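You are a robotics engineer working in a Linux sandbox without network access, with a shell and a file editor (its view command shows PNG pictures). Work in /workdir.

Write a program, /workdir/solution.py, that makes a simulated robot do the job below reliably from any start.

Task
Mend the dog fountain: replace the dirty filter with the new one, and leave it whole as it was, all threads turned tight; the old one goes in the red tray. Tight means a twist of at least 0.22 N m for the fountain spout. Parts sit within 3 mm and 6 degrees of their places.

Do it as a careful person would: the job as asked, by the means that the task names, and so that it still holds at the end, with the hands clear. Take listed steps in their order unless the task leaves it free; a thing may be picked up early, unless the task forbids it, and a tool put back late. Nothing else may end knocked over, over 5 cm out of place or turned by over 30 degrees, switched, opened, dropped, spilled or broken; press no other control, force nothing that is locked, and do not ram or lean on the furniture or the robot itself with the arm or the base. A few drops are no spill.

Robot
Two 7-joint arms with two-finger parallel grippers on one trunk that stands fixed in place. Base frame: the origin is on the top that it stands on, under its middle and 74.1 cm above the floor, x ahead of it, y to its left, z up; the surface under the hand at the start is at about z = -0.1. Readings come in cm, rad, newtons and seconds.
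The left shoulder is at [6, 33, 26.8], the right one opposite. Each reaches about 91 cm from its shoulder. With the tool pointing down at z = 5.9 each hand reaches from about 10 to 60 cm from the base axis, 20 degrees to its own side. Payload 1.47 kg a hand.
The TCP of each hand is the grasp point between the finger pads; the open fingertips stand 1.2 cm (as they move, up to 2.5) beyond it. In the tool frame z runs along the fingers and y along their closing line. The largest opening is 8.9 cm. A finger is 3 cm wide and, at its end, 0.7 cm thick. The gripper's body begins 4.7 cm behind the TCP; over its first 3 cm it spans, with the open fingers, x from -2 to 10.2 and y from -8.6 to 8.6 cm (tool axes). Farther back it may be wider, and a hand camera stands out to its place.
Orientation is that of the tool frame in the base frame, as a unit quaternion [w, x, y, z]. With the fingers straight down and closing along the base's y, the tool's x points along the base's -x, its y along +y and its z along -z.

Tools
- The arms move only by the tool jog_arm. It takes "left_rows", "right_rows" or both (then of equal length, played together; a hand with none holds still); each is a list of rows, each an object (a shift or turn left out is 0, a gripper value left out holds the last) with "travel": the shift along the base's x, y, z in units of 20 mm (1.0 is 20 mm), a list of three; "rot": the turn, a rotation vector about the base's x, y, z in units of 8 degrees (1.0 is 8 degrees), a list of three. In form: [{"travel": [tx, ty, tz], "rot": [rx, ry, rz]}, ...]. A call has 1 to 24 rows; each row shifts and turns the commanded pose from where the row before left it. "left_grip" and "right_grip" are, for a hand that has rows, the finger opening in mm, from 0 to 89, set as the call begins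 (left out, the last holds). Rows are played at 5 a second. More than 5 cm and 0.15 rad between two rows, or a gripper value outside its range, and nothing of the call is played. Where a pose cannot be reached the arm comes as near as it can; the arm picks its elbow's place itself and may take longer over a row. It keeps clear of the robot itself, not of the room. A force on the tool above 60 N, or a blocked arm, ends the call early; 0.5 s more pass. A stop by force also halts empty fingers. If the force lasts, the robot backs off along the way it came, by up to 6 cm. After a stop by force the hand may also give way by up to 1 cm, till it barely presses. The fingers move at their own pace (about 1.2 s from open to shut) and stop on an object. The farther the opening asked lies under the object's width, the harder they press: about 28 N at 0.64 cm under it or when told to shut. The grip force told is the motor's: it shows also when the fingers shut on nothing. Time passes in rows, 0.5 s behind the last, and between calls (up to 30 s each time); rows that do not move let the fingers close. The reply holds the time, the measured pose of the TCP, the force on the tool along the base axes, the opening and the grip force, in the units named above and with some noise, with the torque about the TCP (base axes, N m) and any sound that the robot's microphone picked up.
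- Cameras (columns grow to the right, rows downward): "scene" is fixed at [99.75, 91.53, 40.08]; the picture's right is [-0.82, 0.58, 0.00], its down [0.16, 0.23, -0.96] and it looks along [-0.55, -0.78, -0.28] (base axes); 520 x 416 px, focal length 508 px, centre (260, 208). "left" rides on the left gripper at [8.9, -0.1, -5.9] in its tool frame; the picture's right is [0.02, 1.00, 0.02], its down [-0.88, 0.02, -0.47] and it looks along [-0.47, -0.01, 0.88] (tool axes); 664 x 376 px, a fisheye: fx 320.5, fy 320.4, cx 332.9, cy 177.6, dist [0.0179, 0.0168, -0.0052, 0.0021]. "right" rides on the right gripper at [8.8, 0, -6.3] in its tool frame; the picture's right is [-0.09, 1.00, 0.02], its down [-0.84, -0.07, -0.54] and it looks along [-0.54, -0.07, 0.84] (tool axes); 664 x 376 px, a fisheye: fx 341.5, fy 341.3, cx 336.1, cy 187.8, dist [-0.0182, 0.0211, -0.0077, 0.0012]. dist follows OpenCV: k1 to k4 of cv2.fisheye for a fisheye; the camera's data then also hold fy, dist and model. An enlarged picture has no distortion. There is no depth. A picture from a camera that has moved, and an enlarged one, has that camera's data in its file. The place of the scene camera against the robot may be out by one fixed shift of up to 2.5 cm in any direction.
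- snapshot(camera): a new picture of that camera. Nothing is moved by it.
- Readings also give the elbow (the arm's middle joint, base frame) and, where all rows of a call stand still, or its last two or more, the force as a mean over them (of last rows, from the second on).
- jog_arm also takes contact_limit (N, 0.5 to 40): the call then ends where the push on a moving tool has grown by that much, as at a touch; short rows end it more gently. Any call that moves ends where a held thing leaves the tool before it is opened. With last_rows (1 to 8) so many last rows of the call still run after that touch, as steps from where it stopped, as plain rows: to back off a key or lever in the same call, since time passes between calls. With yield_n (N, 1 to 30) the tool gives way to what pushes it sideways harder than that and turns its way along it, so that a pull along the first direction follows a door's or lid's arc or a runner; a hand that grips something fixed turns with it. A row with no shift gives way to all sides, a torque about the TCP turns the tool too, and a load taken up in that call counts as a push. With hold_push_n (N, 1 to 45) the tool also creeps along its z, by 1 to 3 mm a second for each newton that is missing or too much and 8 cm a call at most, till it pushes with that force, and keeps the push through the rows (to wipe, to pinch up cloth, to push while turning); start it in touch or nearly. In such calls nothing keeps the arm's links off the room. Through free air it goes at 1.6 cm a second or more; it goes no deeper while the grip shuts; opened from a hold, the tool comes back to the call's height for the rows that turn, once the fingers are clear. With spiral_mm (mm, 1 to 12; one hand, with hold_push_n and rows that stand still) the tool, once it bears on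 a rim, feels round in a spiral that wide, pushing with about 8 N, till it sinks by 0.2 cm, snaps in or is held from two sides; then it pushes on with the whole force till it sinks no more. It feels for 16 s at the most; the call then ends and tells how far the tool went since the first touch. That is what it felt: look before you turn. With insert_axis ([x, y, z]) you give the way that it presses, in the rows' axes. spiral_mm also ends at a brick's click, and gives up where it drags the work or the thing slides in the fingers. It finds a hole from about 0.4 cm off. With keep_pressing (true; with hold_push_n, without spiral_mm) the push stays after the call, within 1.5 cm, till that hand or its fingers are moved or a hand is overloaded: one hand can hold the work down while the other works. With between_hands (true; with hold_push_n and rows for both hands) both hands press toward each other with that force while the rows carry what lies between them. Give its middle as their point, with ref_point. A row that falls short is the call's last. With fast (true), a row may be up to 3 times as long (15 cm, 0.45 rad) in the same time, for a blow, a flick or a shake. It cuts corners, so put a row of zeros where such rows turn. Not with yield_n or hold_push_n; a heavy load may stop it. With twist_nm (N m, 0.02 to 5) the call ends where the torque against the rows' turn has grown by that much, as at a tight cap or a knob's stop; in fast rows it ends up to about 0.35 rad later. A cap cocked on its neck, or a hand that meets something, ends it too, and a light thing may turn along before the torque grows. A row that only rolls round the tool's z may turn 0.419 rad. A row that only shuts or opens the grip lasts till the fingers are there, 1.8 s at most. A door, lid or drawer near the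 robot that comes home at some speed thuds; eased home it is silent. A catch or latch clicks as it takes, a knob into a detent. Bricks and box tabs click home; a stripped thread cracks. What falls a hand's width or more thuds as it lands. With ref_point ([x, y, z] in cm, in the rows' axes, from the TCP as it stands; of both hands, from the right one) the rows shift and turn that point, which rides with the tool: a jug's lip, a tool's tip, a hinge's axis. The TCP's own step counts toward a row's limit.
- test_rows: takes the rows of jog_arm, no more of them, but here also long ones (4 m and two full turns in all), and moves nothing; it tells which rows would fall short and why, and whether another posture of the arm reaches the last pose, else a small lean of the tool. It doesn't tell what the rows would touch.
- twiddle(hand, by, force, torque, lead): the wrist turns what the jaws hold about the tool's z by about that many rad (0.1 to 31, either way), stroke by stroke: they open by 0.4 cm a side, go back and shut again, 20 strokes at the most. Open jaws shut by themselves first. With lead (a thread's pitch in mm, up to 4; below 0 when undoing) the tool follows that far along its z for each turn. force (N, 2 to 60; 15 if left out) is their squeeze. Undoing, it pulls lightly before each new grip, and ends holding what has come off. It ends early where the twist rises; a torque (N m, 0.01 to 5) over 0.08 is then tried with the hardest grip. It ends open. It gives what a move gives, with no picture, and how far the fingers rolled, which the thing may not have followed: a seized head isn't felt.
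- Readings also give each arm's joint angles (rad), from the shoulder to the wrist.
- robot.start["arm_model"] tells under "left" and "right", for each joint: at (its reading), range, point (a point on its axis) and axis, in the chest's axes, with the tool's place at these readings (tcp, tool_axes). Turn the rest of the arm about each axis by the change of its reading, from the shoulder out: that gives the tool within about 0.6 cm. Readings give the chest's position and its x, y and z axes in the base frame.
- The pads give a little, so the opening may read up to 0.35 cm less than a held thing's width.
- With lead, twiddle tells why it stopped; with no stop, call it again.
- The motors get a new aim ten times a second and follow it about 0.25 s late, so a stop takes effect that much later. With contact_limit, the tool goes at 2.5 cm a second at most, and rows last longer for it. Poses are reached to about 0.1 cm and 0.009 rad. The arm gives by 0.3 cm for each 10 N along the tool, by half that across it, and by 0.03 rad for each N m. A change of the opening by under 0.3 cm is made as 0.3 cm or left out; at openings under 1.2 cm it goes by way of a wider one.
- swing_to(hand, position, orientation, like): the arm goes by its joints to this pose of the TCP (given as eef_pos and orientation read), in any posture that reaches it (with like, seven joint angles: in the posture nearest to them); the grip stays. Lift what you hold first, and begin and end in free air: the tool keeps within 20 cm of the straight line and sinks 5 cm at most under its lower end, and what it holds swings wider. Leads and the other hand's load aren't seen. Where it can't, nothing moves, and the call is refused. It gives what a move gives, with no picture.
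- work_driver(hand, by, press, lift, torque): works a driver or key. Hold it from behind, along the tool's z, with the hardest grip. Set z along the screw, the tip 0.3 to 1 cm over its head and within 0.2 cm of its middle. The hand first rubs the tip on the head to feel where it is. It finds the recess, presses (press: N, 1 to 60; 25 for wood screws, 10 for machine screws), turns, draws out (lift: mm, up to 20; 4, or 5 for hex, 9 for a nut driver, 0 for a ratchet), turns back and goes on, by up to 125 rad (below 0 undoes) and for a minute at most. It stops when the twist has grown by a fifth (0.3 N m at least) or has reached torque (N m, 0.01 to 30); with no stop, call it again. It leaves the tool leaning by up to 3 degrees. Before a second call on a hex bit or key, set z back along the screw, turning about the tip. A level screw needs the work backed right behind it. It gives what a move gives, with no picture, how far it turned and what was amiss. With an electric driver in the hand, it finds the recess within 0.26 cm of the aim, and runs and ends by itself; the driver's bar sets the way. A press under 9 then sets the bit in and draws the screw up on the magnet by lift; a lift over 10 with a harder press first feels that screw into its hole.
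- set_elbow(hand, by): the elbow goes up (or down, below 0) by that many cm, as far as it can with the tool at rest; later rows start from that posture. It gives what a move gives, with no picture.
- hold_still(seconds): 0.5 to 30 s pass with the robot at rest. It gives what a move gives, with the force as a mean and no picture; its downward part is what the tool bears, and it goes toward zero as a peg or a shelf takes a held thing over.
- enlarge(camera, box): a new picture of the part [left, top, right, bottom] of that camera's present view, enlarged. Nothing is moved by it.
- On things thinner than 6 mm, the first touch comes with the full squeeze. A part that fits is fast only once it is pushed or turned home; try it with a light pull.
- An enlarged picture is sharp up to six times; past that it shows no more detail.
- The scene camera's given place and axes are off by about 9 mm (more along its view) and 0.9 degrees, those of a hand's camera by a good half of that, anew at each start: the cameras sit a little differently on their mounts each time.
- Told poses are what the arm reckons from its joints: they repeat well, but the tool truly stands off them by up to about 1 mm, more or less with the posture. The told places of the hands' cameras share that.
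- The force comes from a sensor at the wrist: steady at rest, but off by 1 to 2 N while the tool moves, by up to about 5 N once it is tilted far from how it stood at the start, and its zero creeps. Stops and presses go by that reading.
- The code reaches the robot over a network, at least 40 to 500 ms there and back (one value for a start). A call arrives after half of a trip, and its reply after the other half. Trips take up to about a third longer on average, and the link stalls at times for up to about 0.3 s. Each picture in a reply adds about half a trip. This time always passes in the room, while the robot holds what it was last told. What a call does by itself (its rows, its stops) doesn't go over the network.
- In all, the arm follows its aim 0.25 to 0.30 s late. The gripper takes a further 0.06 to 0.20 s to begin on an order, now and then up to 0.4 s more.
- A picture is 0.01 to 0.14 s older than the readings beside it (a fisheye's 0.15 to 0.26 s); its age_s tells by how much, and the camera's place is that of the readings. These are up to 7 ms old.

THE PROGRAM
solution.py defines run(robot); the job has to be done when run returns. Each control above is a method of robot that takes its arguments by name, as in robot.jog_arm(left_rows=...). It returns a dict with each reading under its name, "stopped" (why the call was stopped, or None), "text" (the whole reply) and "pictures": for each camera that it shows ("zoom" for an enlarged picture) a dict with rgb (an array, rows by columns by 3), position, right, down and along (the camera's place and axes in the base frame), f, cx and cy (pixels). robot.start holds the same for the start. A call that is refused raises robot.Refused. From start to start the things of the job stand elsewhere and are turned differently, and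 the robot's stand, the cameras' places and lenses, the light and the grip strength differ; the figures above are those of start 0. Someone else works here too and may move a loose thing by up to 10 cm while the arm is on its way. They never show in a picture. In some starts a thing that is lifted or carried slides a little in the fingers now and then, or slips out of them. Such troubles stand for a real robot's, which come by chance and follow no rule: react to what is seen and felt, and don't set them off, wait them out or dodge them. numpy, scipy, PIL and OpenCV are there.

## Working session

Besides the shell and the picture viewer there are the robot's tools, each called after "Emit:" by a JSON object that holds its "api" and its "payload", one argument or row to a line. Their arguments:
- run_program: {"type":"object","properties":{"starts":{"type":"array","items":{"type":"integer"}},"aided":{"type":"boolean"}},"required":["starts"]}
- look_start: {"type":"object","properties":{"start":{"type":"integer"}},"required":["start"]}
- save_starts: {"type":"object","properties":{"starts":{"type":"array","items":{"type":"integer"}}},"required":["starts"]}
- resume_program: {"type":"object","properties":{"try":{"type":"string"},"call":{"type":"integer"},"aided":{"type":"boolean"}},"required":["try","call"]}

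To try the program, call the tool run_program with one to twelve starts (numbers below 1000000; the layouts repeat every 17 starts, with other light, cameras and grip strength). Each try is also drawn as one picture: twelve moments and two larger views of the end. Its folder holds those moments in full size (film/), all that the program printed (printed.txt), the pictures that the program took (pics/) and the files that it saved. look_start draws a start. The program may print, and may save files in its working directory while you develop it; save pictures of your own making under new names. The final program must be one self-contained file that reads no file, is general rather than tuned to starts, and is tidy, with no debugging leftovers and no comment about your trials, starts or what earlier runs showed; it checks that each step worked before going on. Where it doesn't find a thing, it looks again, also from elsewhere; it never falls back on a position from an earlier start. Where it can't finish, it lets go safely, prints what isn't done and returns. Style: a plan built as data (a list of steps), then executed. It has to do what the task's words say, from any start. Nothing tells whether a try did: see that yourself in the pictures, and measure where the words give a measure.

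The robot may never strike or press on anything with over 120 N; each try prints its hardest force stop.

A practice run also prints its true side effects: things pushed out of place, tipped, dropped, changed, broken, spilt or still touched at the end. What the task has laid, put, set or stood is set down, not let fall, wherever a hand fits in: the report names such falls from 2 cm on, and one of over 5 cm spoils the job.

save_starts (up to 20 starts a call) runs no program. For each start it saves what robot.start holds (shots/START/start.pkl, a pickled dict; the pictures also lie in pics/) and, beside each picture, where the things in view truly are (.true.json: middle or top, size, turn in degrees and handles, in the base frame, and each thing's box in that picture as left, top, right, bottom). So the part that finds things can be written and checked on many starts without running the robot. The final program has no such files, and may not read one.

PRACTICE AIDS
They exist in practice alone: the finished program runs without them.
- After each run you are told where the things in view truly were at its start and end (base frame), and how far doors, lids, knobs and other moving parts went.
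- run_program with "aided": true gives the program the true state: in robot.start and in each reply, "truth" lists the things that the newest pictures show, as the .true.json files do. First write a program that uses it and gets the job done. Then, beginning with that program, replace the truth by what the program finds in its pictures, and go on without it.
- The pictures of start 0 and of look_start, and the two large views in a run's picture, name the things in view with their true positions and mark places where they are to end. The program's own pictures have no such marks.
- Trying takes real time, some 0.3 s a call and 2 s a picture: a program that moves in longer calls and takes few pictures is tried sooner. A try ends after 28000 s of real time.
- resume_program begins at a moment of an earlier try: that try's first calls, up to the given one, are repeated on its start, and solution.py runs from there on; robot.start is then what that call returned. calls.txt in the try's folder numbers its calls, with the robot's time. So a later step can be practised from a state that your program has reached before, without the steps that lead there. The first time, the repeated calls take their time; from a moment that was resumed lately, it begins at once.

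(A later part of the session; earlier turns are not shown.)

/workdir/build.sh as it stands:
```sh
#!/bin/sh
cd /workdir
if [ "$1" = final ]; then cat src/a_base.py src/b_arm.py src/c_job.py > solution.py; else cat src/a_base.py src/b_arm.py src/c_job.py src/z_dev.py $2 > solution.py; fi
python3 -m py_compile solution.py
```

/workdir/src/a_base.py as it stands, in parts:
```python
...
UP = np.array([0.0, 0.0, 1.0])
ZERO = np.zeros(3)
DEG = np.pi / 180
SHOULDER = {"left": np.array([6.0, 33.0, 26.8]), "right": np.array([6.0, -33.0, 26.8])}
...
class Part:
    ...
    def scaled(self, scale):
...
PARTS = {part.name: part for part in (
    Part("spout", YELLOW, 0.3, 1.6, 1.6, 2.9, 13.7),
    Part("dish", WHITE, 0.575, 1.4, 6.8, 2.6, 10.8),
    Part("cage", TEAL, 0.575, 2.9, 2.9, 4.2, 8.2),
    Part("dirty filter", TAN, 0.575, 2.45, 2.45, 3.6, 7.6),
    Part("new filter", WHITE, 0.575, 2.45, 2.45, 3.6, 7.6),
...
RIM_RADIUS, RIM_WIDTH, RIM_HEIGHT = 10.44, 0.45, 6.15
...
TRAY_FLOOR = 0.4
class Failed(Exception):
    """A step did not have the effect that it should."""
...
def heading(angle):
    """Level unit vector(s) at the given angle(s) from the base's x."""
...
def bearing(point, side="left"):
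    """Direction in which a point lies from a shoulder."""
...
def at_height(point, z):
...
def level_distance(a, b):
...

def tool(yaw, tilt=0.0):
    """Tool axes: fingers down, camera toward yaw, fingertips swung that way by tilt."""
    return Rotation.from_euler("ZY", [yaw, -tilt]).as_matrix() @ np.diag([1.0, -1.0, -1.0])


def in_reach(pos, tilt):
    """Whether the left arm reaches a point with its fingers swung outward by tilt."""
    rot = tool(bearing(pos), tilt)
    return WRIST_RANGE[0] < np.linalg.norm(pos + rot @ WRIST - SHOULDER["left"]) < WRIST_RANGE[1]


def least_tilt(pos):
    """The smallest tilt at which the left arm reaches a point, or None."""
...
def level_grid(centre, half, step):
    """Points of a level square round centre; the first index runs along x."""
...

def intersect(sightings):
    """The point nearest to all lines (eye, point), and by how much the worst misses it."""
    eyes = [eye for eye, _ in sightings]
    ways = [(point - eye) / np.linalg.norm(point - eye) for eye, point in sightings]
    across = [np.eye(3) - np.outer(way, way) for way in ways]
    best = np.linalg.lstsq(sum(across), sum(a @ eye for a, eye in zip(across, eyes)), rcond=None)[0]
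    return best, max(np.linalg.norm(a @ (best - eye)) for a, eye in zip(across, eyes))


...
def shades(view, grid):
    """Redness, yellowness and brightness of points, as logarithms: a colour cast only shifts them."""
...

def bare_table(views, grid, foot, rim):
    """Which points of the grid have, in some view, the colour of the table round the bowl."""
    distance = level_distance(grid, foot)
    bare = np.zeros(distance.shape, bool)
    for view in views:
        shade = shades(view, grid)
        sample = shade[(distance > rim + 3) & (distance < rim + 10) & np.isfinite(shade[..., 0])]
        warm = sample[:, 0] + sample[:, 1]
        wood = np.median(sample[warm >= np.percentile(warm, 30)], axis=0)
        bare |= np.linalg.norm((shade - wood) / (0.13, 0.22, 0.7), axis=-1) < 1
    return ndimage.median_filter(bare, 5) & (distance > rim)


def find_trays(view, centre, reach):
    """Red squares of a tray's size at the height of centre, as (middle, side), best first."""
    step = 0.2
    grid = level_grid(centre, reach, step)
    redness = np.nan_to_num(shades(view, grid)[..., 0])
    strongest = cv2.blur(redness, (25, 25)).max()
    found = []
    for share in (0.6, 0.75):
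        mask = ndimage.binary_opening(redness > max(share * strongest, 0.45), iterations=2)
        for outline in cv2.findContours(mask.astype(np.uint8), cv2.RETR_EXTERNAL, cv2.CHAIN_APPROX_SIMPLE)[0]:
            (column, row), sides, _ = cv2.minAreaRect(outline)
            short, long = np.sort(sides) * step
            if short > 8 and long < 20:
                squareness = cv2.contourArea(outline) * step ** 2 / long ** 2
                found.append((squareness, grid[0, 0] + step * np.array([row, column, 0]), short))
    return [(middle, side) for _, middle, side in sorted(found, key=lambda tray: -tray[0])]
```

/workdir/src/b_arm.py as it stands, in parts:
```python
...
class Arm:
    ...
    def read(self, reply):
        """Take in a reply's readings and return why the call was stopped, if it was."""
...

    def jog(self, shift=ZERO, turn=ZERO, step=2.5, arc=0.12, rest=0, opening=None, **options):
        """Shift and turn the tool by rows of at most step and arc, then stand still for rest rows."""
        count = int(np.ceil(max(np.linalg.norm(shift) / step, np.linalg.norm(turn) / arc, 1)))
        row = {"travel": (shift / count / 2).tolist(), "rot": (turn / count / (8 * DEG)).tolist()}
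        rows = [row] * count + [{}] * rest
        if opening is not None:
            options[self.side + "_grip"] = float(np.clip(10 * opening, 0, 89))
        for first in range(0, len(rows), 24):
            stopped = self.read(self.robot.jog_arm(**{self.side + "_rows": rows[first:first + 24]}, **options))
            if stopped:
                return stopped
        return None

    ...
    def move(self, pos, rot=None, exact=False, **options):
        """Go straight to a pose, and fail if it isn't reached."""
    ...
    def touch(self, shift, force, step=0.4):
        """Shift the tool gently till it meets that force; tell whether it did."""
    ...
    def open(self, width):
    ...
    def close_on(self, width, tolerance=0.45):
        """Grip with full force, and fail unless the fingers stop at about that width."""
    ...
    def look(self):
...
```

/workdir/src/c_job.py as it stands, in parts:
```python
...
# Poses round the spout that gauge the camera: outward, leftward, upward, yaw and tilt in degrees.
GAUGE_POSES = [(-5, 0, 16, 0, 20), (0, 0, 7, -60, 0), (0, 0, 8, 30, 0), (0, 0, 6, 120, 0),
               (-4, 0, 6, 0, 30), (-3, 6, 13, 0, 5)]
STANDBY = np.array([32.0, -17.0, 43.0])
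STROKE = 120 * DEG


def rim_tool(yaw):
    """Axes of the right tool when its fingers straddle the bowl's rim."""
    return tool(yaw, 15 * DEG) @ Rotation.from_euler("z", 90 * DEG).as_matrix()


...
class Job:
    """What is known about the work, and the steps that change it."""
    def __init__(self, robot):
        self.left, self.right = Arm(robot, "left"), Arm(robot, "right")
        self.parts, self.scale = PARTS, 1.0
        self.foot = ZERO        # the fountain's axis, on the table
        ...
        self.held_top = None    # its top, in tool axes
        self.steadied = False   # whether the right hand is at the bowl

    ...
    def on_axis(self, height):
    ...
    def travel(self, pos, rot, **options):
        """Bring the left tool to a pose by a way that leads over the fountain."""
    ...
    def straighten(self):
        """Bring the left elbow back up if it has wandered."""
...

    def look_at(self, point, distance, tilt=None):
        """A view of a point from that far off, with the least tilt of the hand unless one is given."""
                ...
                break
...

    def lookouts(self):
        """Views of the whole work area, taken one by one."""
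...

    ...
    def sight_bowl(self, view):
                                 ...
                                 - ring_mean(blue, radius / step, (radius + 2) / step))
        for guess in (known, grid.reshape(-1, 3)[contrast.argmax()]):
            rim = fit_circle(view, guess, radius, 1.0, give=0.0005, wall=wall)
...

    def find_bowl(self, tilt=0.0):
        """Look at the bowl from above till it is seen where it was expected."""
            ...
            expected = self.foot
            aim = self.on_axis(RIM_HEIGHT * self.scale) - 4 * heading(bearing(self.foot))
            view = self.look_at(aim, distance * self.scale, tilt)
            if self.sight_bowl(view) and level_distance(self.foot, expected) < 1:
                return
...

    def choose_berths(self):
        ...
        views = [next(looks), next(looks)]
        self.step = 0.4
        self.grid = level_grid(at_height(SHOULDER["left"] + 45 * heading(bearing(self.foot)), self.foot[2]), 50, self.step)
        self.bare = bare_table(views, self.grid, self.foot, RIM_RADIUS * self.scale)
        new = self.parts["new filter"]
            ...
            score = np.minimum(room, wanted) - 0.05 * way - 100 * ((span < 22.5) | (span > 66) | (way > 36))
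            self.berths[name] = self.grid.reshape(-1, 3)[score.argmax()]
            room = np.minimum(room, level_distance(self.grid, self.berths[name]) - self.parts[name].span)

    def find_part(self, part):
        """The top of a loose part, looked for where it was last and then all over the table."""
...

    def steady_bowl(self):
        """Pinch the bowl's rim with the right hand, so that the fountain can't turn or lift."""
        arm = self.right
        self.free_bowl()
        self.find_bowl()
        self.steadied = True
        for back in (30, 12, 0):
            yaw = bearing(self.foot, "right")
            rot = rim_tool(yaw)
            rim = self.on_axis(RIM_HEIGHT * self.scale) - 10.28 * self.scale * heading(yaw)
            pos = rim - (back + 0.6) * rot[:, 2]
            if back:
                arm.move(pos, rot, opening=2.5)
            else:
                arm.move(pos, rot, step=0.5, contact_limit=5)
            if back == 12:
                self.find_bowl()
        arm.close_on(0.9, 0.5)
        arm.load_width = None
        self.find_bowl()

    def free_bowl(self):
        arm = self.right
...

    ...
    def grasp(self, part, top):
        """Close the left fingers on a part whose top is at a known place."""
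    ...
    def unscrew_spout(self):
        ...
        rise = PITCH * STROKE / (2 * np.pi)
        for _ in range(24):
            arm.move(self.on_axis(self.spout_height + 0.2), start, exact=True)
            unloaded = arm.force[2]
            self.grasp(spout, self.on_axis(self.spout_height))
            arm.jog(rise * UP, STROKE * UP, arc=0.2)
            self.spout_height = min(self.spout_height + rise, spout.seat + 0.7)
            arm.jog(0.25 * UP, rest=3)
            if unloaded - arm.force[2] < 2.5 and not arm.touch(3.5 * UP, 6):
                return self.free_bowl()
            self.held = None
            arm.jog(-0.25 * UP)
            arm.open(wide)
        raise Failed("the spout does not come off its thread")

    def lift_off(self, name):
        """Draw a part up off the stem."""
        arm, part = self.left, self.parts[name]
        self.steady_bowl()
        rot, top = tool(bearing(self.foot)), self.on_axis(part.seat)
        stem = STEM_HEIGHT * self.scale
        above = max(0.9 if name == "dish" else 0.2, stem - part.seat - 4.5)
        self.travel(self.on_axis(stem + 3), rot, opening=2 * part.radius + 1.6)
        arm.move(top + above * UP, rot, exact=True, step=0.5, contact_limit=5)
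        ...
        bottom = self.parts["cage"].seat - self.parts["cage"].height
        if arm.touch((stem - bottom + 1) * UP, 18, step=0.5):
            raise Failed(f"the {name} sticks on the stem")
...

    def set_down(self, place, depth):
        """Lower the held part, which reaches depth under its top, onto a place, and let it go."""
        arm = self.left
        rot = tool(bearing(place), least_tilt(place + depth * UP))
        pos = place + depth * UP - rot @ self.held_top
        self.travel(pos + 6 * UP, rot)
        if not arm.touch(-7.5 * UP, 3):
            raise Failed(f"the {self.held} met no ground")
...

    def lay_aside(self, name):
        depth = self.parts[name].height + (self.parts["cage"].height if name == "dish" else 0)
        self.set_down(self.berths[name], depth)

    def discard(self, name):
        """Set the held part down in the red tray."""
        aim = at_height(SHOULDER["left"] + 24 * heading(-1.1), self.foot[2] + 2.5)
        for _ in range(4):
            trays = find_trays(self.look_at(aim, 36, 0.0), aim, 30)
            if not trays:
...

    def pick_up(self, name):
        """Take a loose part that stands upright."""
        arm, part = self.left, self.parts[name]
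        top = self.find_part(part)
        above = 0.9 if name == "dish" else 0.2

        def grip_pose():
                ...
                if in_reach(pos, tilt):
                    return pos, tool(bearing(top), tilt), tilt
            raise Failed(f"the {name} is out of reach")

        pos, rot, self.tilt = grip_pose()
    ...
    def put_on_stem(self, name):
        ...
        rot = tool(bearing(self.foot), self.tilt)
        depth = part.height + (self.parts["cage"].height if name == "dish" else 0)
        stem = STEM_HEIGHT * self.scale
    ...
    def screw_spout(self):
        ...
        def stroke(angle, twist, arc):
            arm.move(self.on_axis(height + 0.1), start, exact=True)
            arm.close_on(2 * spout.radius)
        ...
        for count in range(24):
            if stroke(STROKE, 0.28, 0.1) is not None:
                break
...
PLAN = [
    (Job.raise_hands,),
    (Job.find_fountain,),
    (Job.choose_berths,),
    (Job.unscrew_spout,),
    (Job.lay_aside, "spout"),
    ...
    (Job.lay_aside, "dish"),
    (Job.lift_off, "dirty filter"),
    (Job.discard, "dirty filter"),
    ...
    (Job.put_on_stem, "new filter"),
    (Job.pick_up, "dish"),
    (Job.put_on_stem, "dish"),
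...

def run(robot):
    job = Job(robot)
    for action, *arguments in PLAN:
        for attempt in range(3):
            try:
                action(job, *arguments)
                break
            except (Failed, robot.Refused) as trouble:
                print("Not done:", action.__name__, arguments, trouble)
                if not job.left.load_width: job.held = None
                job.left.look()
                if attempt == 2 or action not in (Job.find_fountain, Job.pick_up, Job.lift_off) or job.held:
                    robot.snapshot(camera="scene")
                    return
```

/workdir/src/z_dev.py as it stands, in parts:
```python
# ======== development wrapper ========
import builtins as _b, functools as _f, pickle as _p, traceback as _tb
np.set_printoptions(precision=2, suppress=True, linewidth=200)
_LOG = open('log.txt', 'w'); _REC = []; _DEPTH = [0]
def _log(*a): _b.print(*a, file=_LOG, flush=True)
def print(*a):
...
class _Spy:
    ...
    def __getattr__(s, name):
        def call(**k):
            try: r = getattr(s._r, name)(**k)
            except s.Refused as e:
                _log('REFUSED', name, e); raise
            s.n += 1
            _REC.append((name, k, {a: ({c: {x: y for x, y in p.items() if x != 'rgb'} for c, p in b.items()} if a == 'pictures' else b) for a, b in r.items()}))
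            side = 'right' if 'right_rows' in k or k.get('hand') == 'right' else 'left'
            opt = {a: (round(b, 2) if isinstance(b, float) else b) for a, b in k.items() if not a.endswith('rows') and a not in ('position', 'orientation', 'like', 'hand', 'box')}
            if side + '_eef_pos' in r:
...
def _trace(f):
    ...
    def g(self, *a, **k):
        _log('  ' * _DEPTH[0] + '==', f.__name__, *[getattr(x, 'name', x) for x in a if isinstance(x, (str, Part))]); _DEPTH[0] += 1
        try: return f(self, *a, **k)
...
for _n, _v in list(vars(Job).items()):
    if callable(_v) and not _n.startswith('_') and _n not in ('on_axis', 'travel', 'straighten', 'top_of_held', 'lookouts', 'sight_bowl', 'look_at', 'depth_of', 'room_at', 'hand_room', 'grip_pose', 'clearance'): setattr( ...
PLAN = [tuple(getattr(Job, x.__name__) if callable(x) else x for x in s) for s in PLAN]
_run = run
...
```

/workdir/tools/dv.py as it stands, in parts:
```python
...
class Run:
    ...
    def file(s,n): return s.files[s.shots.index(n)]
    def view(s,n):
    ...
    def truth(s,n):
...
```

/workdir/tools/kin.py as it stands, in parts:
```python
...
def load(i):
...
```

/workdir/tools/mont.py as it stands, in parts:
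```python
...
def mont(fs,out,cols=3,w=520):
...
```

```bash
cd /workdir && python3 - <<'E'
p='src/c_job.py'; s=open(p).read()
a=s.index('    def steady_bowl'); b=s.index('    def free_bowl')
s=s[:a]+'''    def steady_bowl(self):
        """Pinch the bowl's rim with the right hand, so that the fountain can't turn or lift."""
        arm = self.right

        def approach(back, **options):
            yaw = bearing(self.foot, "right")
            wall = self.on_axis(RIM_HEIGHT * self.scale) - (RIM_RADIUS - 0.3) * self.scale * heading(yaw)
            arm.move(wall - back * rim_tool(yaw)[:, 2], rim_tool(yaw), **options)

        self.free_bowl()
        self.find_bowl()
        self.steadied = True
        approach(30, opening=2.5)
        approach(12)
        self.find_bowl()
        approach(5)
        approach(0.6, step=0.5, contact_limit=5)
        arm.close_on(0.9, 0.5)
        arm.load_width = None
        self.find_bowl()

'''+s[b:]
a=s.index('        for _ in range(24):\n            arm.move(self.on_axis(self.spout_height'); b=s.index('        raise Failed("the spout does not come off')
s=s[:a]+'''        for _ in range(24):
            arm.move(self.on_axis(self.spout_height + 0.2), start, arc=0.3)
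            unloaded = arm.force[2]
            self.grasp(spout, self.on_axis(self.spout_height))
            arm.jog(rise * UP, STROKE * UP, arc=0.21)
            self.spout_height = min(self.spout_height + rise, spout.seat + 0.7)
            arm.jog(0.25 * UP, rest=2)
            if unloaded - arm.force[2] < 2.5 and not arm.touch(3.5 * UP, 6):
                return self.free_bowl()
            self.held = None
            arm.open(wide)
'''+s[b:]
s=s.replace('''        arm, part = self.left, self.parts[name]
        self.steady_bowl()
''','''        arm, part = self.left, self.parts[name]
        if name == "dirty filter":
            self.steady_bowl()
        else:
            self.find_bowl()
''').replace("* UP, 18, step=0.5)","* UP, 25 if self.steadied else 6, step=0.5)")
s=s.replace('''        if not arm.touch(-7.5 * UP, 3):''','''        if not arm.touch(-11.5 * UP, 3, step=0.5):''')
s=s.replace('''        self.set_down(self.berths[name], depth)
''','''        self.set_down(self.berths[name], depth)
        if name == "dish":
            self.paired = self.tops[name][2] - self.foot[2] > depth - 2
''').replace('''        depth = part.height + (self.parts["cage"].height if name == "dish" else 0)''','''        depth = part.height + (self.parts["cage"].height if name == "dish" and self.paired else 0)''')
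s=s.replace('''    (Job.lift_off, "dirty''','''    (Job.lift_off, "cage"),
    (Job.lay_aside, "cage"),
    (Job.lift_off, "dirty''').replace('''    (Job.pick_up, "dish"),''','''    (Job.pick_up, "cage"),
    (Job.put_on_stem, "cage"),
    (Job.pick_up, "dish"),''')
s=s.replace('''        for attempt in range(3):''','''        if arguments == ["cage"] and job.paired:
            continue
        for attempt in range(3):''')
s=s.replace("arm.move(self.on_axis(height + 0.1), start, exact=True)","arm.move(self.on_axis(height + 0.1), start, arc=0.3)").replace("stroke(STROKE, 0.28, 0.1)","stroke(STROKE, 0.28, 0.14)")
open(p,'w').write(s)
p='src/b_arm.py'; s=open(p).read()
s=s.replace("step=2.5, arc=0.12","step=3.0, arc=0.14")
open(p,'w').write(s)
p='src/z_dev.py'; s=open(p).read()
s=s.replace("import builtins as _b,","import time as _t, base64 as _64, zlib as _z, builtins as _b,")
s=s.replace("            try: r = getattr(s._r, name)(**k)","            t0 = _t.time()\n            try: r = getattr(s._r, name)(**k)")
s=s.replace("            s.n += 1\n","            s.n += 1; r['wall'] = None; k['wall'] = _t.time() - t0\n")
s=s.replace("a not in ('position',","a not in ('wall', 'position',")
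s=s.replace("""        _log('  ' * _DEPTH[0] + '==',""","""        if not _DEPTH[0]:
            st = {a: b for a, b in vars(self).items() if a not in ('left', 'right', 'parts', 'grid', 'robot')}; st['corr'] = self.left.correction; st['load'] = self.left.load_width
            if getattr(self, 'grid', None) is not None: st['gc'] = self.grid.reshape(-1, 3).mean(0)
            _STATES.append((self.left.robot.n, f.__name__, a, _p.dumps(st)))
        _log('  ' * _DEPTH[0] + '==',""")
s=s.replace("_REC = [];","_REC = []; _STATES = []; RESUME = None;")
s=s[:s.index("def run(robot):")]+'''def run(robot):
    spy = _Spy(robot)
    if RESUME:
        skip, blob = RESUME; del PLAN[:skip]; st = _p.loads(_z.decompress(_64.b64decode(blob)))
        spy.start = dict(spy.hold_still(seconds=0.5)); pic = spy.snapshot(camera='left')['pictures']['left']; spy.start['pictures'] = {'left': pic, 'right': pic}
        init = Job.__init__
        def again(self, robot):
            init(self, robot); self.left.correction = st.pop('corr'); self.left.load_width = st.pop('load')
            if 'gc' in st: self.grid = level_grid(st.pop('gc'), 50, 0.4)
            vars(self).update(st); self.parts = {n: q.scaled(self.scale) for n, q in PARTS.items()}
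        Job.__init__ = again
    try: _run(spy)
    except Exception: _log(_tb.format_exc()); _b.print(_tb.format_exc()[-400:])
    finally: _p.dump(_REC, open('rec.pkl', 'wb')); _p.dump([(n, f, [str(x) for x in a], b) for n, f, a, b in _STATES], open('states.pkl', 'wb'))
'''
open(p,'w').write(s)
E
./build.sh
```

```text
(no output)
```

Emit:
{"api": "run_program", "payload": {
  "starts": [0,1],
  "aided": true
}}

```text
start 0: the program ran to its end; ended at 580 s after 276 calls; force stops 0; side effects: none; picture: runs/018_start0/film.png
truly, at the start (base frame, cm): fountain bowl middle [57.9, 28.3, 5.9], turned -166.0 degrees; new filter middle [83.3, 19.3, 2.0], turned -120.0 degrees; filter cage middle [57.9, 28.3, 5.7], turned -166.0 degrees; drinking dish middle [57.9, 28.3, 8.9], turned -166.0 degrees; fountain spout middle [57.9, 28.3, 11.7], turned -113.0 degrees; dirty filter middle [57.9, 28.3, 5.4], turned -166.0 degrees; fountain scrap top [17.2, 13.4, 0.3], turned -168.0 degrees; dog fountain leaflet middle [54.2, 1.8, 13.2], turned -171.0 degrees; red tray middle [17.2, 13.4, 1.6], turned -168.0 degrees; yellow t-shirt middle [61.4, -24.2, 3.1], its own corners (two of the hem, then the upper outer ends) [[60.5, -16.3, 0.1], [61.8, -23.5, 0.1], [51.9, -29.7, 0.0], [68.8, -18.3, 0.0]], the middle of its top edge [59.7, -32.7, 0.4], 20% lying open
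truly, at the end (base frame, cm): fountain bowl middle [58.5, 28.3, 5.9], turned -166.0 degrees; new filter middle [58.5, 28.3, 5.4], turned -116.0 degrees; filter cage middle [58.6, 28.3, 5.7], turned -169.0 degrees; drinking dish middle [58.6, 28.3, 8.9], turned -169.0 degrees; fountain spout middle [58.5, 28.3, 11.4], turned 139.0 degrees; dirty filter middle [17.0, 13.7, 2.0], turned 135.0 degrees; fountain scrap top [17.2, 13.4, 0.3], turned -168.0 degrees; dog fountain leaflet middle [54.2, 1.8, 13.2], turned -171.0 degrees

start 1: the program ran to its end; ended at 299 s after 154 calls; force stops 0; side effects: fountain dirty is still touched; picture: runs/018_start1/film.png
truly, at the start (base frame, cm): fountain bowl middle [43.9, 20.5, 6.4], turned 149.0 degrees; new filter middle [72.4, -5.5, 1.9], turned 113.0 degrees; filter cage middle [43.9, 20.5, 6.1], turned 149.0 degrees; drinking dish middle [43.9, 20.5, 9.7], turned 149.0 degrees; fountain spout middle [43.9, 20.5, 12.9], turned 81.0 degrees; dirty filter middle [43.9, 20.5, 5.8], turned 149.0 degrees; fountain scrap top [9.2, 13.8, -0.1], turned -176.0 degrees; dog fountain leaflet middle [33.3, -10.0, 12.8], turned 169.0 degrees
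truly, at the end (base frame, cm): fountain bowl middle [42.9, 21.2, 6.4], turned 155.0 degrees; new filter middle [72.4, -5.5, 1.9], turned 113.0 degrees; filter cage middle [23.9, 9.8, 1.8], turned 117.0 degrees; drinking dish middle [66.0, 22.2, 0.9], turned 159.0 degrees; fountain spout middle [58.6, 8.1, 1.1], turned -171.0 degrees; dirty filter middle [10.6, -0.9, 23.4], turned 89.0 degrees; red tray middle [9.2, 13.8, 1.3], turned -176.0 degrees; dog fountain leaflet middle [33.3, -10.0, 12.8], turned 169.0 degrees; yellow t-shirt middle [41.3, -33.8, 2.7], its own corners (two of the hem, then the upper outer ends) [[42.5, -25.9, -0.3], [41.8, -33.2, -0.3], [30.7, -36.5, -0.4], [50.0, -30.0, -0.4]], the middle of its top edge [37.4, -41.5, 0.0], 20% lying open
Not done: discard ['dirty filter'] the red tray is nowhere to be seen
```

```bash
cd /workdir; python3 - <<'E'
import pickle,collections
for n in (0,1):
    R=pickle.load(open(f'runs/018_start{n}/rec.pkl','rb')); W=collections.defaultdict(list)
    for c in R: W[c[0]].append(c[1]['wall'])
    print({k:(len(v),round(sum(v))) for k,v in W.items()})
E
grep -h ">>" runs/018_start[01]/log.txt | sed 's/np.float64//g; s/array//g' | cut -c1-200;  sed -n '/== screw_spout/,$p' runs/018_start0/log.txt | grep "twist\|T fountain" | sed 's/ q \[[^]]*\]//' | cut -c1-150 | tail -22; sed -n '/== discard/,$p' runs/018_start1/log.txt | cut -c1-150|grep -v " T "
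```

```text
{'jog_arm': (227, 1035), 'swing_to': (6, 17), 'snapshot': (23, 38), 'enlarge': (20, 29)}
{'jog_arm': (124, 511), 'swing_to': (6, 16), 'snapshot': (18, 27), 'enlarge': (6, 7)}
>> set down spout [-0.02 -0.02  0.07]
>> dish weighs 1.26
>> set down dish [-0.05  0.02  0.05]
>> dirty filter weighs 0.41000000000000003
>> set down dirty filter [-0.01  0.02  0.39]
>> pick new filter tilt 14.999999999999998 [83.27 19.31  3.62] [83.19 19.32  3.62] [83.32 19.3   3.78] 0.0031820548983193427
>> held [ 0.5  -0.05  0.2 ] Circle(centre=([83.36, 19.37,  3.78]), radius=(0.540514911658648), support=(1.0))
>> before [ 0.48 -0.05  0.2 ] Circle(centre=([57.67, 28.59, 16.34]), radius=(0.5424081715181713), support=(1.0))
>> short new filter 0.15715864286693293
>> pushed new filter 0.14475365880195223
>> pick dish tilt 0.0 [36.79 23.47  6.29] [36.72 23.51  6.29] [36.87 23.46  6.41] 0.010146053717174267
>> held [ 0.07 -0.05  0.82] Circle(centre=([36.91, 23.56,  6.41]), radius=(0.5415073401064228), support=(1.0))
>> before [ 0.17 -0.02  0.82] Circle(centre=([58.51, 28.54, 19.25]), radius=(0.5351879087180534), support=(1.0))
>> short dish 0.12116742441372885
>> pushed dish 0.11223127771600794
>> pick spout tilt 0.0 [39.95 38.62  2.63] [39.83 38.61  2.63] [40.06 38.65  2.79] 0.005806630943288677
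>> held [ 0.11 -0.05  0.07] Circle(centre=([40.06, 38.67,  2.79]), radius=(0.27950887323871804), support=(1.0))
>> before [ 0.11 -0.05  0.07] Circle(centre=([58.63, 28.54, 15.7 ]), radius=(0.27904489628072215), support=(1.0))
>> short spout 0.8357294256461483
>> strokes 10 0.8487260918215068 0.27735138761162176
>> spout over seat [-0.09 -0.02  0.2 ]
>> set down spout [-0.01 -0.01 -0.04]
>> dish weighs 1.33
>> set down dish [ 0.04  0.01 -4.48]
>> cage weighs 0.49
>> set down cage [-0.   -0.07 -0.04]
>> dirty filter weighs 0.23000000000000004
>> Not done: discard ['dirty filter'] the red tray is nowhere to be seen
231 472.7 jog l {'twist_nm': 0.28} [58.65, 28.52, 13.42] F [-0.3, -1.2, 2.6] Mz 0.01 w 2.96 
      T fountain spout [58.5, 28.5, 11.9] 0 -111.0 [10.5, 13.2]
235 482.6 jog l {'twist_nm': 0.28} [58.72, 28.49, 13.37] F [-2.4, -1.8, 3.2] Mz 0.0 w 2.96 
      T fountain spout [58.6, 28.5, 11.8] 0 128.0 [10.4, 13.2]
239 493.1 jog l {'twist_nm': 0.28} [58.66, 28.57, 13.21] F [0.0, -2.0, 2.3] Mz 0.03 w 2.96 
      T fountain spout [58.5, 28.6, 11.7] 0 7.0 [10.4, 13.1]
      T fountain spout [58.6, 28.4, 11.7] 0 7.0 [10.4, 13.1]
243 503.0 jog l {'twist_nm': 0.28} [58.63, 28.52, 13.27] F [0.7, -0.8, 2.8] Mz 0.02 w 2.93 
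      T fountain spout [58.5, 28.5, 11.7] 0 -114.0 [10.3, 13.0]
247 513.0 jog l {'twist_nm': 0.28} [58.69, 28.51, 13.22] F [-1.3, -1.2, 0.2] Mz 0.01 w 2.96 
      T fountain spout [58.6, 28.5, 11.6] 0 126.0 [10.3, 13.0]
251 522.9 jog l {'twist_nm': 0.28} [58.67, 28.49, 13.18] F [-0.6, -0.4, 3.0] Mz 0.01 w 2.96 
      T fountain spout [58.6, 28.5, 11.6] 0 6.0 [10.2, 12.9]
255 532.8 jog l {'twist_nm': 0.28} [58.64, 28.49, 13.05] F [-1.2, -0.4, 2.9] Mz 0.02 w 2.93 
      T fountain spout [58.6, 28.5, 11.5] 0 -114.0 [10.1, 12.9]
259 542.4 jog l {'twist_nm': 0.28} [58.66, 28.51, 13.01] F [-1.3, -1.2, 1.5] Mz -0.32 w 2.96 {'stopped': 'stopped in row 15 (left hand): the torque gr
      T fountain spout [58.5, 28.5, 11.4] 0 141.0 [10.1, 12.8]
      T fountain bowl [58.4, 28.5, 5.9] 0 -164.0 [-0.1, 12.0]
263 553.5 jog l {'twist_nm': 0.42} [58.65, 28.52, 13.12] F [-0.5, -0.4, 0.5] Mz -0.13 w 2.93 {'stopped': 'stopped in row 17 (left hand): the torque gr
      T fountain bowl [58.6, 28.4, 5.9] 0 -165.0 [-0.1, 12.0]
267 562.6 jog l {'twist_nm': 0.3} [58.6, 28.54, 13.02] F [-1.5, -0.6, 0.2] Mz -0.14 w 2.96 {'stopped': 'stopped in row 11 (left hand): the torque grew
      T fountain spout [58.6, 28.3, 11.4] 0 139.0 [10.1, 12.8]
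== discard dirty filter
146 289.4 jog l  [42.96, 21.22, 23.02] F [0.0, 0.3, -0.9] Mz 0.01 w 5.21 q [-0.  -0.3  0.3  2.3  0.1  1.1 -0.1] 
147 291.7 jog l  [34.56, 9.54, 26.31] F [-0.2, 0.3, -0.6] Mz 0.01 w 5.21 q [ 0.2 -0.4  0.4  2.3  0.2  1.2 -0.6] 
148 293.9 jog l  [23.09, 2.25, 26.29] F [-0.2, 0.3, -0.3] Mz 0.01 w 5.21 q [ 0.4 -0.5  0.6  2.3  0.3  1.3 -0.3] 
149 295.6 swi l  [23.1, 2.25, 26.26] F [-0.1, 0.1, -0.7] Mz 0.01 w 5.21 q [ 1.  -0.4  0.   2.3  0.   1.2 -0. ] 
150 snapshot {'camera': 'left'}
151 298.1 jog l  [10.63, -0.93, 26.36] F [-0.3, 0.2, -0.6] Mz 0.0 w 5.21 q [ 1.2 -0.5  0.2  2.4  0.1  1.2 -0.1] 
152 snapshot {'camera': 'left'}
>> Not done: discard ['dirty filter'] the red tray is nowhere to be seen
153 snapshot {'camera': 'left'}
154 snapshot {'camera': 'scene'}
```

View /workdir/runs/018_start0/film.png

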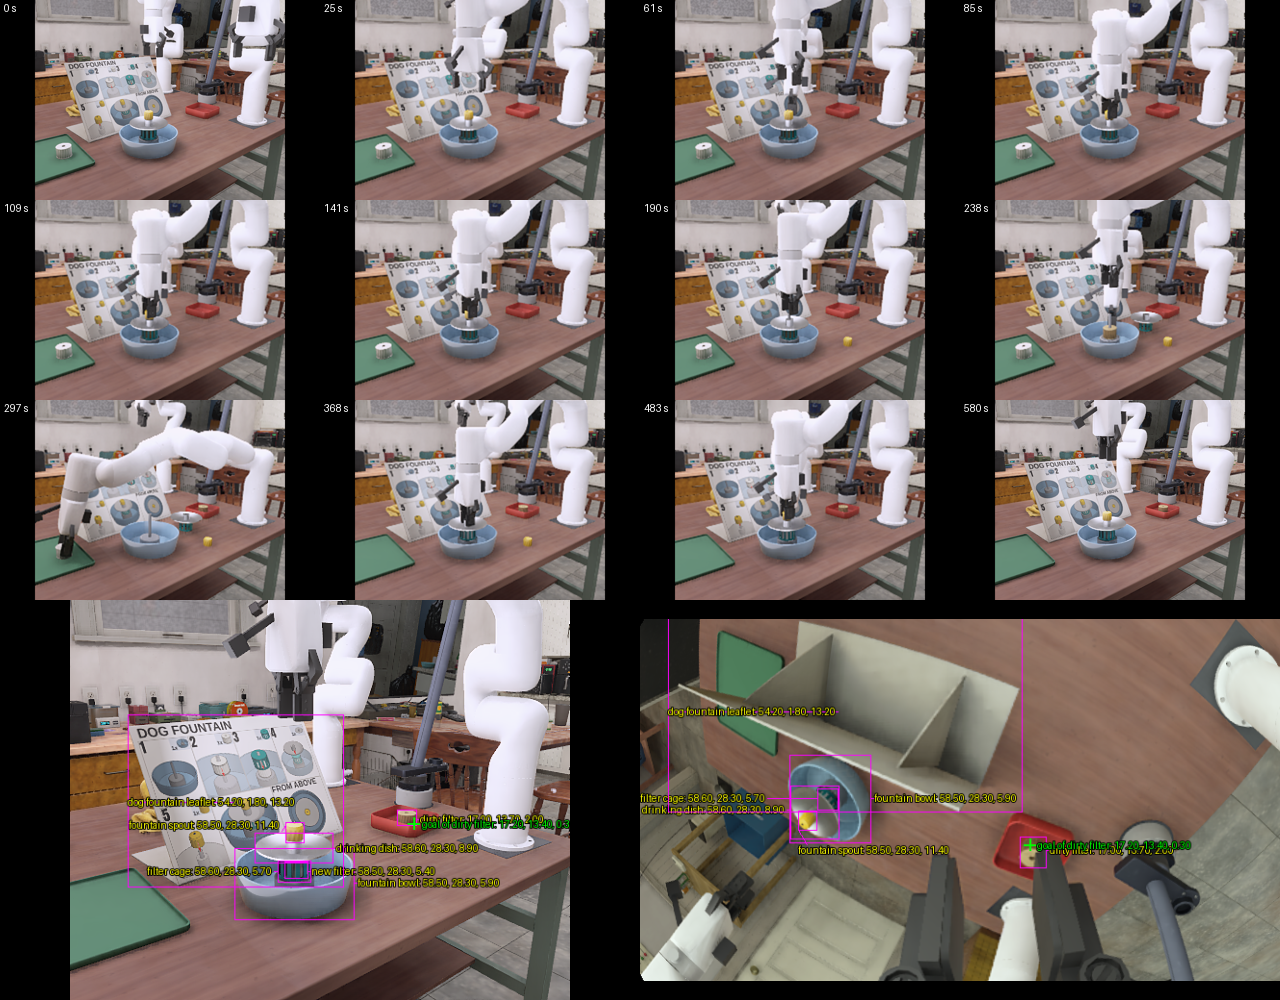

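```bash
cd /workdir && cat > /tmp/t3.py <<'E'
exec(open('/workdir/tools/dv.py').read())
r=Run('018_start1'); print(r.shots)
v=r.view(150); aim=at_height(SHOULDER["left"] + 24 * heading(-1.1), r.foot[2] + 2.5); print(find_trays(v,aim,30))
q=Run('018_start0'); print(q.shots)
mont([r.file(n) for n in (r.shots[-9],r.shots[-8],r.shots[-5],150,152)],'/tmp/m.png',3,500)
t=0;o=[]
for i,c in enumerate(q.R):
    if 'left_eef_pos' in c[2]: o.append((i,c[1]['wall'],c[2]['time']-t))
    t=c[2].get('time',t)
o=np.array(o)
for k in range(0,len(o),15): print(int(o[k,0]),o[k:k+15,1].sum().round(),o[k:k+15,2].sum().round(),end=' | ')
E
python3 /tmp/t3.py
```

```text
[6, 8, 9, 11, 13, 14, 16, 18, 20, 21, 23, 25, 28, 32, 37, 92, 108, 126, 130, 135, 150, 152, 153, 154]
[(array([ 8.3 , 10.08,  1.97]), np.float64(8.745731353759766)), (array([ 8.36, 10.  ,  1.97]), np.float64(8.40918426513672))]
[6, 8, 9, 11, 13, 14, 16, 18, 20, 21, 23, 25, 28, 32, 37, 91, 106, 110, 115, 128, 137, 139, 142, 144, 149, 153, 161, 163, 166, 168, 174, 177, 185, 187, 190, 192, 197, 200, 205, 209, 214, 270, 272]
0 35.0 50.0 | 28 79.0 35.0 | 45 117.0 34.0 | 60 117.0 33.0 | 75 64.0 35.0 | 91 48.0 37.0 | 107 49.0 36.0 | 124 37.0 40.0 | 144 47.0 36.0 | 163 55.0 36.0 | 182 36.0 34.0 | 203 68.0 39.0 | 221 90.0 37.0 | 236 96.0 38.0 | 251 83.0 36.0 | 266 30.0 21.0 | 
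```

View /tmp/m.png

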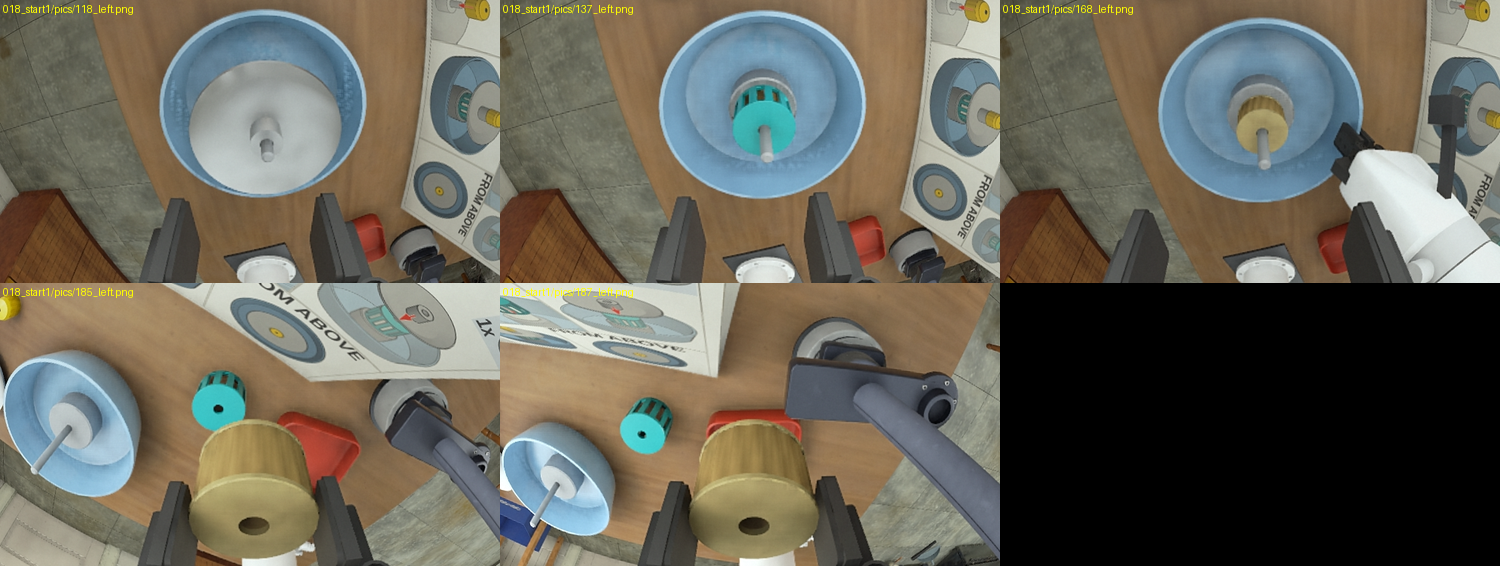

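```bash
cd /workdir && python3 - <<'E'
p='src/a_base.py'; s=open(p).read()
a=s.index('def tool(yaw'); b=s.index('def in_reach')
s=s[:a]+'''def tool(yaw, tilt=0.0, roll=0.0):
    """Tool axes: fingers down and camera toward yaw, the tips swung that way by tilt, then rolled."""
    return Rotation.from_euler("ZYZ", [yaw, -tilt, roll]).as_matrix() @ np.diag([1.0, -1.0, -1.0])


'''+s[b:]
a=s.index('def bare_table'); b=s.index('def find_trays')
s=s[:a]+'''def bare_ground(views, grid, foot, inner, outer):
    """Which points of the grid have, in some view, the colour of the ground in a ring round foot."""
    distance = level_distance(grid, foot)
    bare = np.zeros(distance.shape, bool)
    for view in views:
        shade = shades(view, grid)
        sample = shade[(distance > inner) & (distance < outer) & np.isfinite(shade[..., 0])]
        if len(sample) > 50:
            warm = sample[:, 0] + sample[:, 1]
            ground = np.median(sample[warm >= np.percentile(warm, 30)], axis=0)
            bare |= np.linalg.norm((shade - ground) / (0.13, 0.22, 0.7), axis=-1) < 1
    return ndimage.median_filter(bare, 5)


'''+s[b:]
s=s.replace('''def intersect(''','''def best_point(grid, score):
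    return grid.reshape(-1, 3)[score.argmax()]


def intersect(''')
open(p,'w').write(s)

p='src/c_job.py'; s=open(p).read()
s=s.replace('''    return tool(yaw, 15 * DEG) @ Rotation.from_euler("z", 90 * DEG).as_matrix()''','''    return tool(yaw, 15 * DEG, -90 * DEG)''')
s=s.replace('''(0, 0, 6, 120, 0),
               (-4, 0, 6, 0, 30), (-3, 6, 13, 0, 5)]''','''(0, 0, 6, 120, 0),
               (0, 0, 2.2, 0, 0), (-3, 0, 4.5, 0, 40), (-3, 6, 13, 0, 5)]''')
a=s.index('    def look_at'); b=s.index('    def lookouts')
s=s[:a]+'''    def look_at(self, point, distance, rot=None, high=0.0):
        """A view of a point from that far off, in which it lies the angle high above the middle."""
        for tilt in np.arange(0, 70, 5) * DEG:
            axes = tool(bearing(point), tilt) if rot is None else rot
            camera = self.left.camera(ZERO, axes)
            pos = point - distance * camera.axes @ (0, -np.sin(high), np.cos(high)) - camera.eye
            if in_reach(pos, tilt):
                break
        self.travel(pos, axes)
        self.straighten()
        return self.left.look()

    def room(self):
        """For each point of the table's map, how far off the nearest thing or edge is."""
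        room = ndimage.distance_transform_edt(np.pad(self.bare, 1))[1:-1, 1:-1] * MAP_STEP
        discs = [(self.foot, RIM_RADIUS * self.scale)]
        discs += [(top, self.parts[name].span) for name, top in self.tops.items() if name != self.held]
        for centre, radius in discs:
            room = np.minimum(room, level_distance(self.grid, centre) - radius)
        return room

    def free_roll(self, place):
        """The roll of the hand at a place that keeps its camera over bare table."""
        room = self.room()

        def merit(roll):
            camera = place + 9 * heading(bearing(place) + roll)
            return min(room.flat[level_distance(self.grid, camera).argmin()], 4) - abs(roll)

        return max(np.arange(-135, 136, 15) * DEG, key=merit)

'''+s[b:]
s=s.replace('STROKE = 120 * DEG\n','STROKE = 120 * DEG\nMAP_STEP = 0.4\n')
s=s.replace('''            aim = self.on_axis(RIM_HEIGHT * self.scale) - 4 * heading(bearing(self.foot))
            view = self.look_at(aim, distance * self.scale, tilt)
''','''            view = self.look_at(self.on_axis(RIM_HEIGHT * self.scale), distance * self.scale,
                                tool(bearing(self.foot), tilt), 8 * DEG)
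''').replace("grid.reshape(-1, 3)[contrast.argmax()]","best_point(grid, contrast)").replace("self.grid.reshape(-1, 3)[score.argmax()]","best_point(self.grid, score)")
s=s.replace("        self.step = 0.4\n","").replace("self.step","MAP_STEP")
s=s.replace("bare_table(views, self.grid, self.foot, RIM_RADIUS * self.scale)","bare_ground(views, self.grid, self.foot, RIM_RADIUS * self.scale + 3, RIM_RADIUS * self.scale + 10)")
s=s.replace('''        room = ndimage.distance_transform_edt(np.pad(self.bare, 1))[1:-1, 1:-1] * MAP_STEP
        room = np.minimum(room, level_distance(self.grid, pinch) - 4)''','''        room = np.minimum(self.room(), level_distance(self.grid, pinch) - 4)''')
s=s.replace("least_tilt(place + depth * UP))","least_tilt(place + depth * UP), self.free_roll(place))")
s=s.replace("find_trays(self.look_at(aim, 36, 0.0), aim, 30)","find_trays(self.look_at(aim, 40, tool(-0.2, -20 * DEG), 15 * DEG), aim, 30)")
s=s.replace('''                    return pos, tool(bearing(top), tilt), tilt
            raise Failed(f"the {name} is out of reach")
''','''                    return pos, tool(bearing(top), tilt, 0 if tilt else self.free_roll(top)), tilt
            self.draw_tray(top)
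            raise Failed(f"the {name} is out of reach")
''')
s=s.replace('''        top = self.find_part(part)
''','''        top = self.tops[name] = self.find_part(part)
''')
s=s.replace('''    def pick_up(self''','''    def drag(self, spot, shift):
        """Slide a tray by pressing the shut fingers on a spot of its floor."""
        arm = self.left
        tilt = max(least_tilt(end + 2.5 * UP) for end in (spot, spot + shift))
        self.travel(spot + 10 * UP - 3 * heading(bearing(spot)), tool(bearing(spot), tilt), opening=0)
        arm.move(spot + 4.5 * UP)
        if not arm.touch(-3 * UP, 3, step=0.2):
            raise Failed("the fingers met no tray")
        arm.jog(-0.2 * UP)
        arm.jog(shift, step=0.4)
        arm.move(arm.pos + 2 * UP)
        arm.move(arm.pos - 7 * arm.rot[:, 2])

    def draw_tray(self, top):
        """Draw the tray on which a part stands toward the arm."""
        outward = heading(bearing(top))
        foot = at_height(top, self.foot[2] + TRAY_FLOOR)
        grid = level_grid(foot, 24, MAP_STEP)
        labels = ndimage.label(bare_ground([self.left.look()], grid, foot, 4, 6))[0]
        floor = labels == np.bincount(labels[(labels > 0) & (level_distance(grid, foot) < 6)], minlength=1).argmax()
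        aside = np.cross(outward, grid - foot)[..., 2]
        span = level_distance(grid, SHOULDER["left"])
        fit = (ndimage.distance_transform_edt(floor) * MAP_STEP > 2.5) & (np.abs(aside) > 6) & (span < 85.5)
        if not fit.any():
            raise Failed("the tray is out of reach")
        spot = best_point(grid, 100 * fit - np.abs(aside - aside[floor].mean()) - 0.3 * span)
        shift = -(level_distance(top, SHOULDER["left"]) - 85.5) * outward
        self.drag(spot, shift)
        self.drags.append((spot, shift))

    def return_tray(self):
        while self.drags:
            spot, shift = self.drags.pop()
            self.drag(spot + shift, -shift)

    def pick_up(self''')
s=s.replace("        self.steadied = False   #","        self.drags = []\n        self.steadied = False   #")
s=s.replace('''    (Job.pick_up, "cage"),''','''    (Job.return_tray,),
    (Job.pick_up, "cage"),''')
open(p,'w').write(s)
p='src/z_dev.py'; s=open(p).read()
s=s.replace("'room_at', 'hand_room'","'room', 'free_roll'")
open(p,'w').write(s)
E
./build.sh
```

```text
(no output)
```

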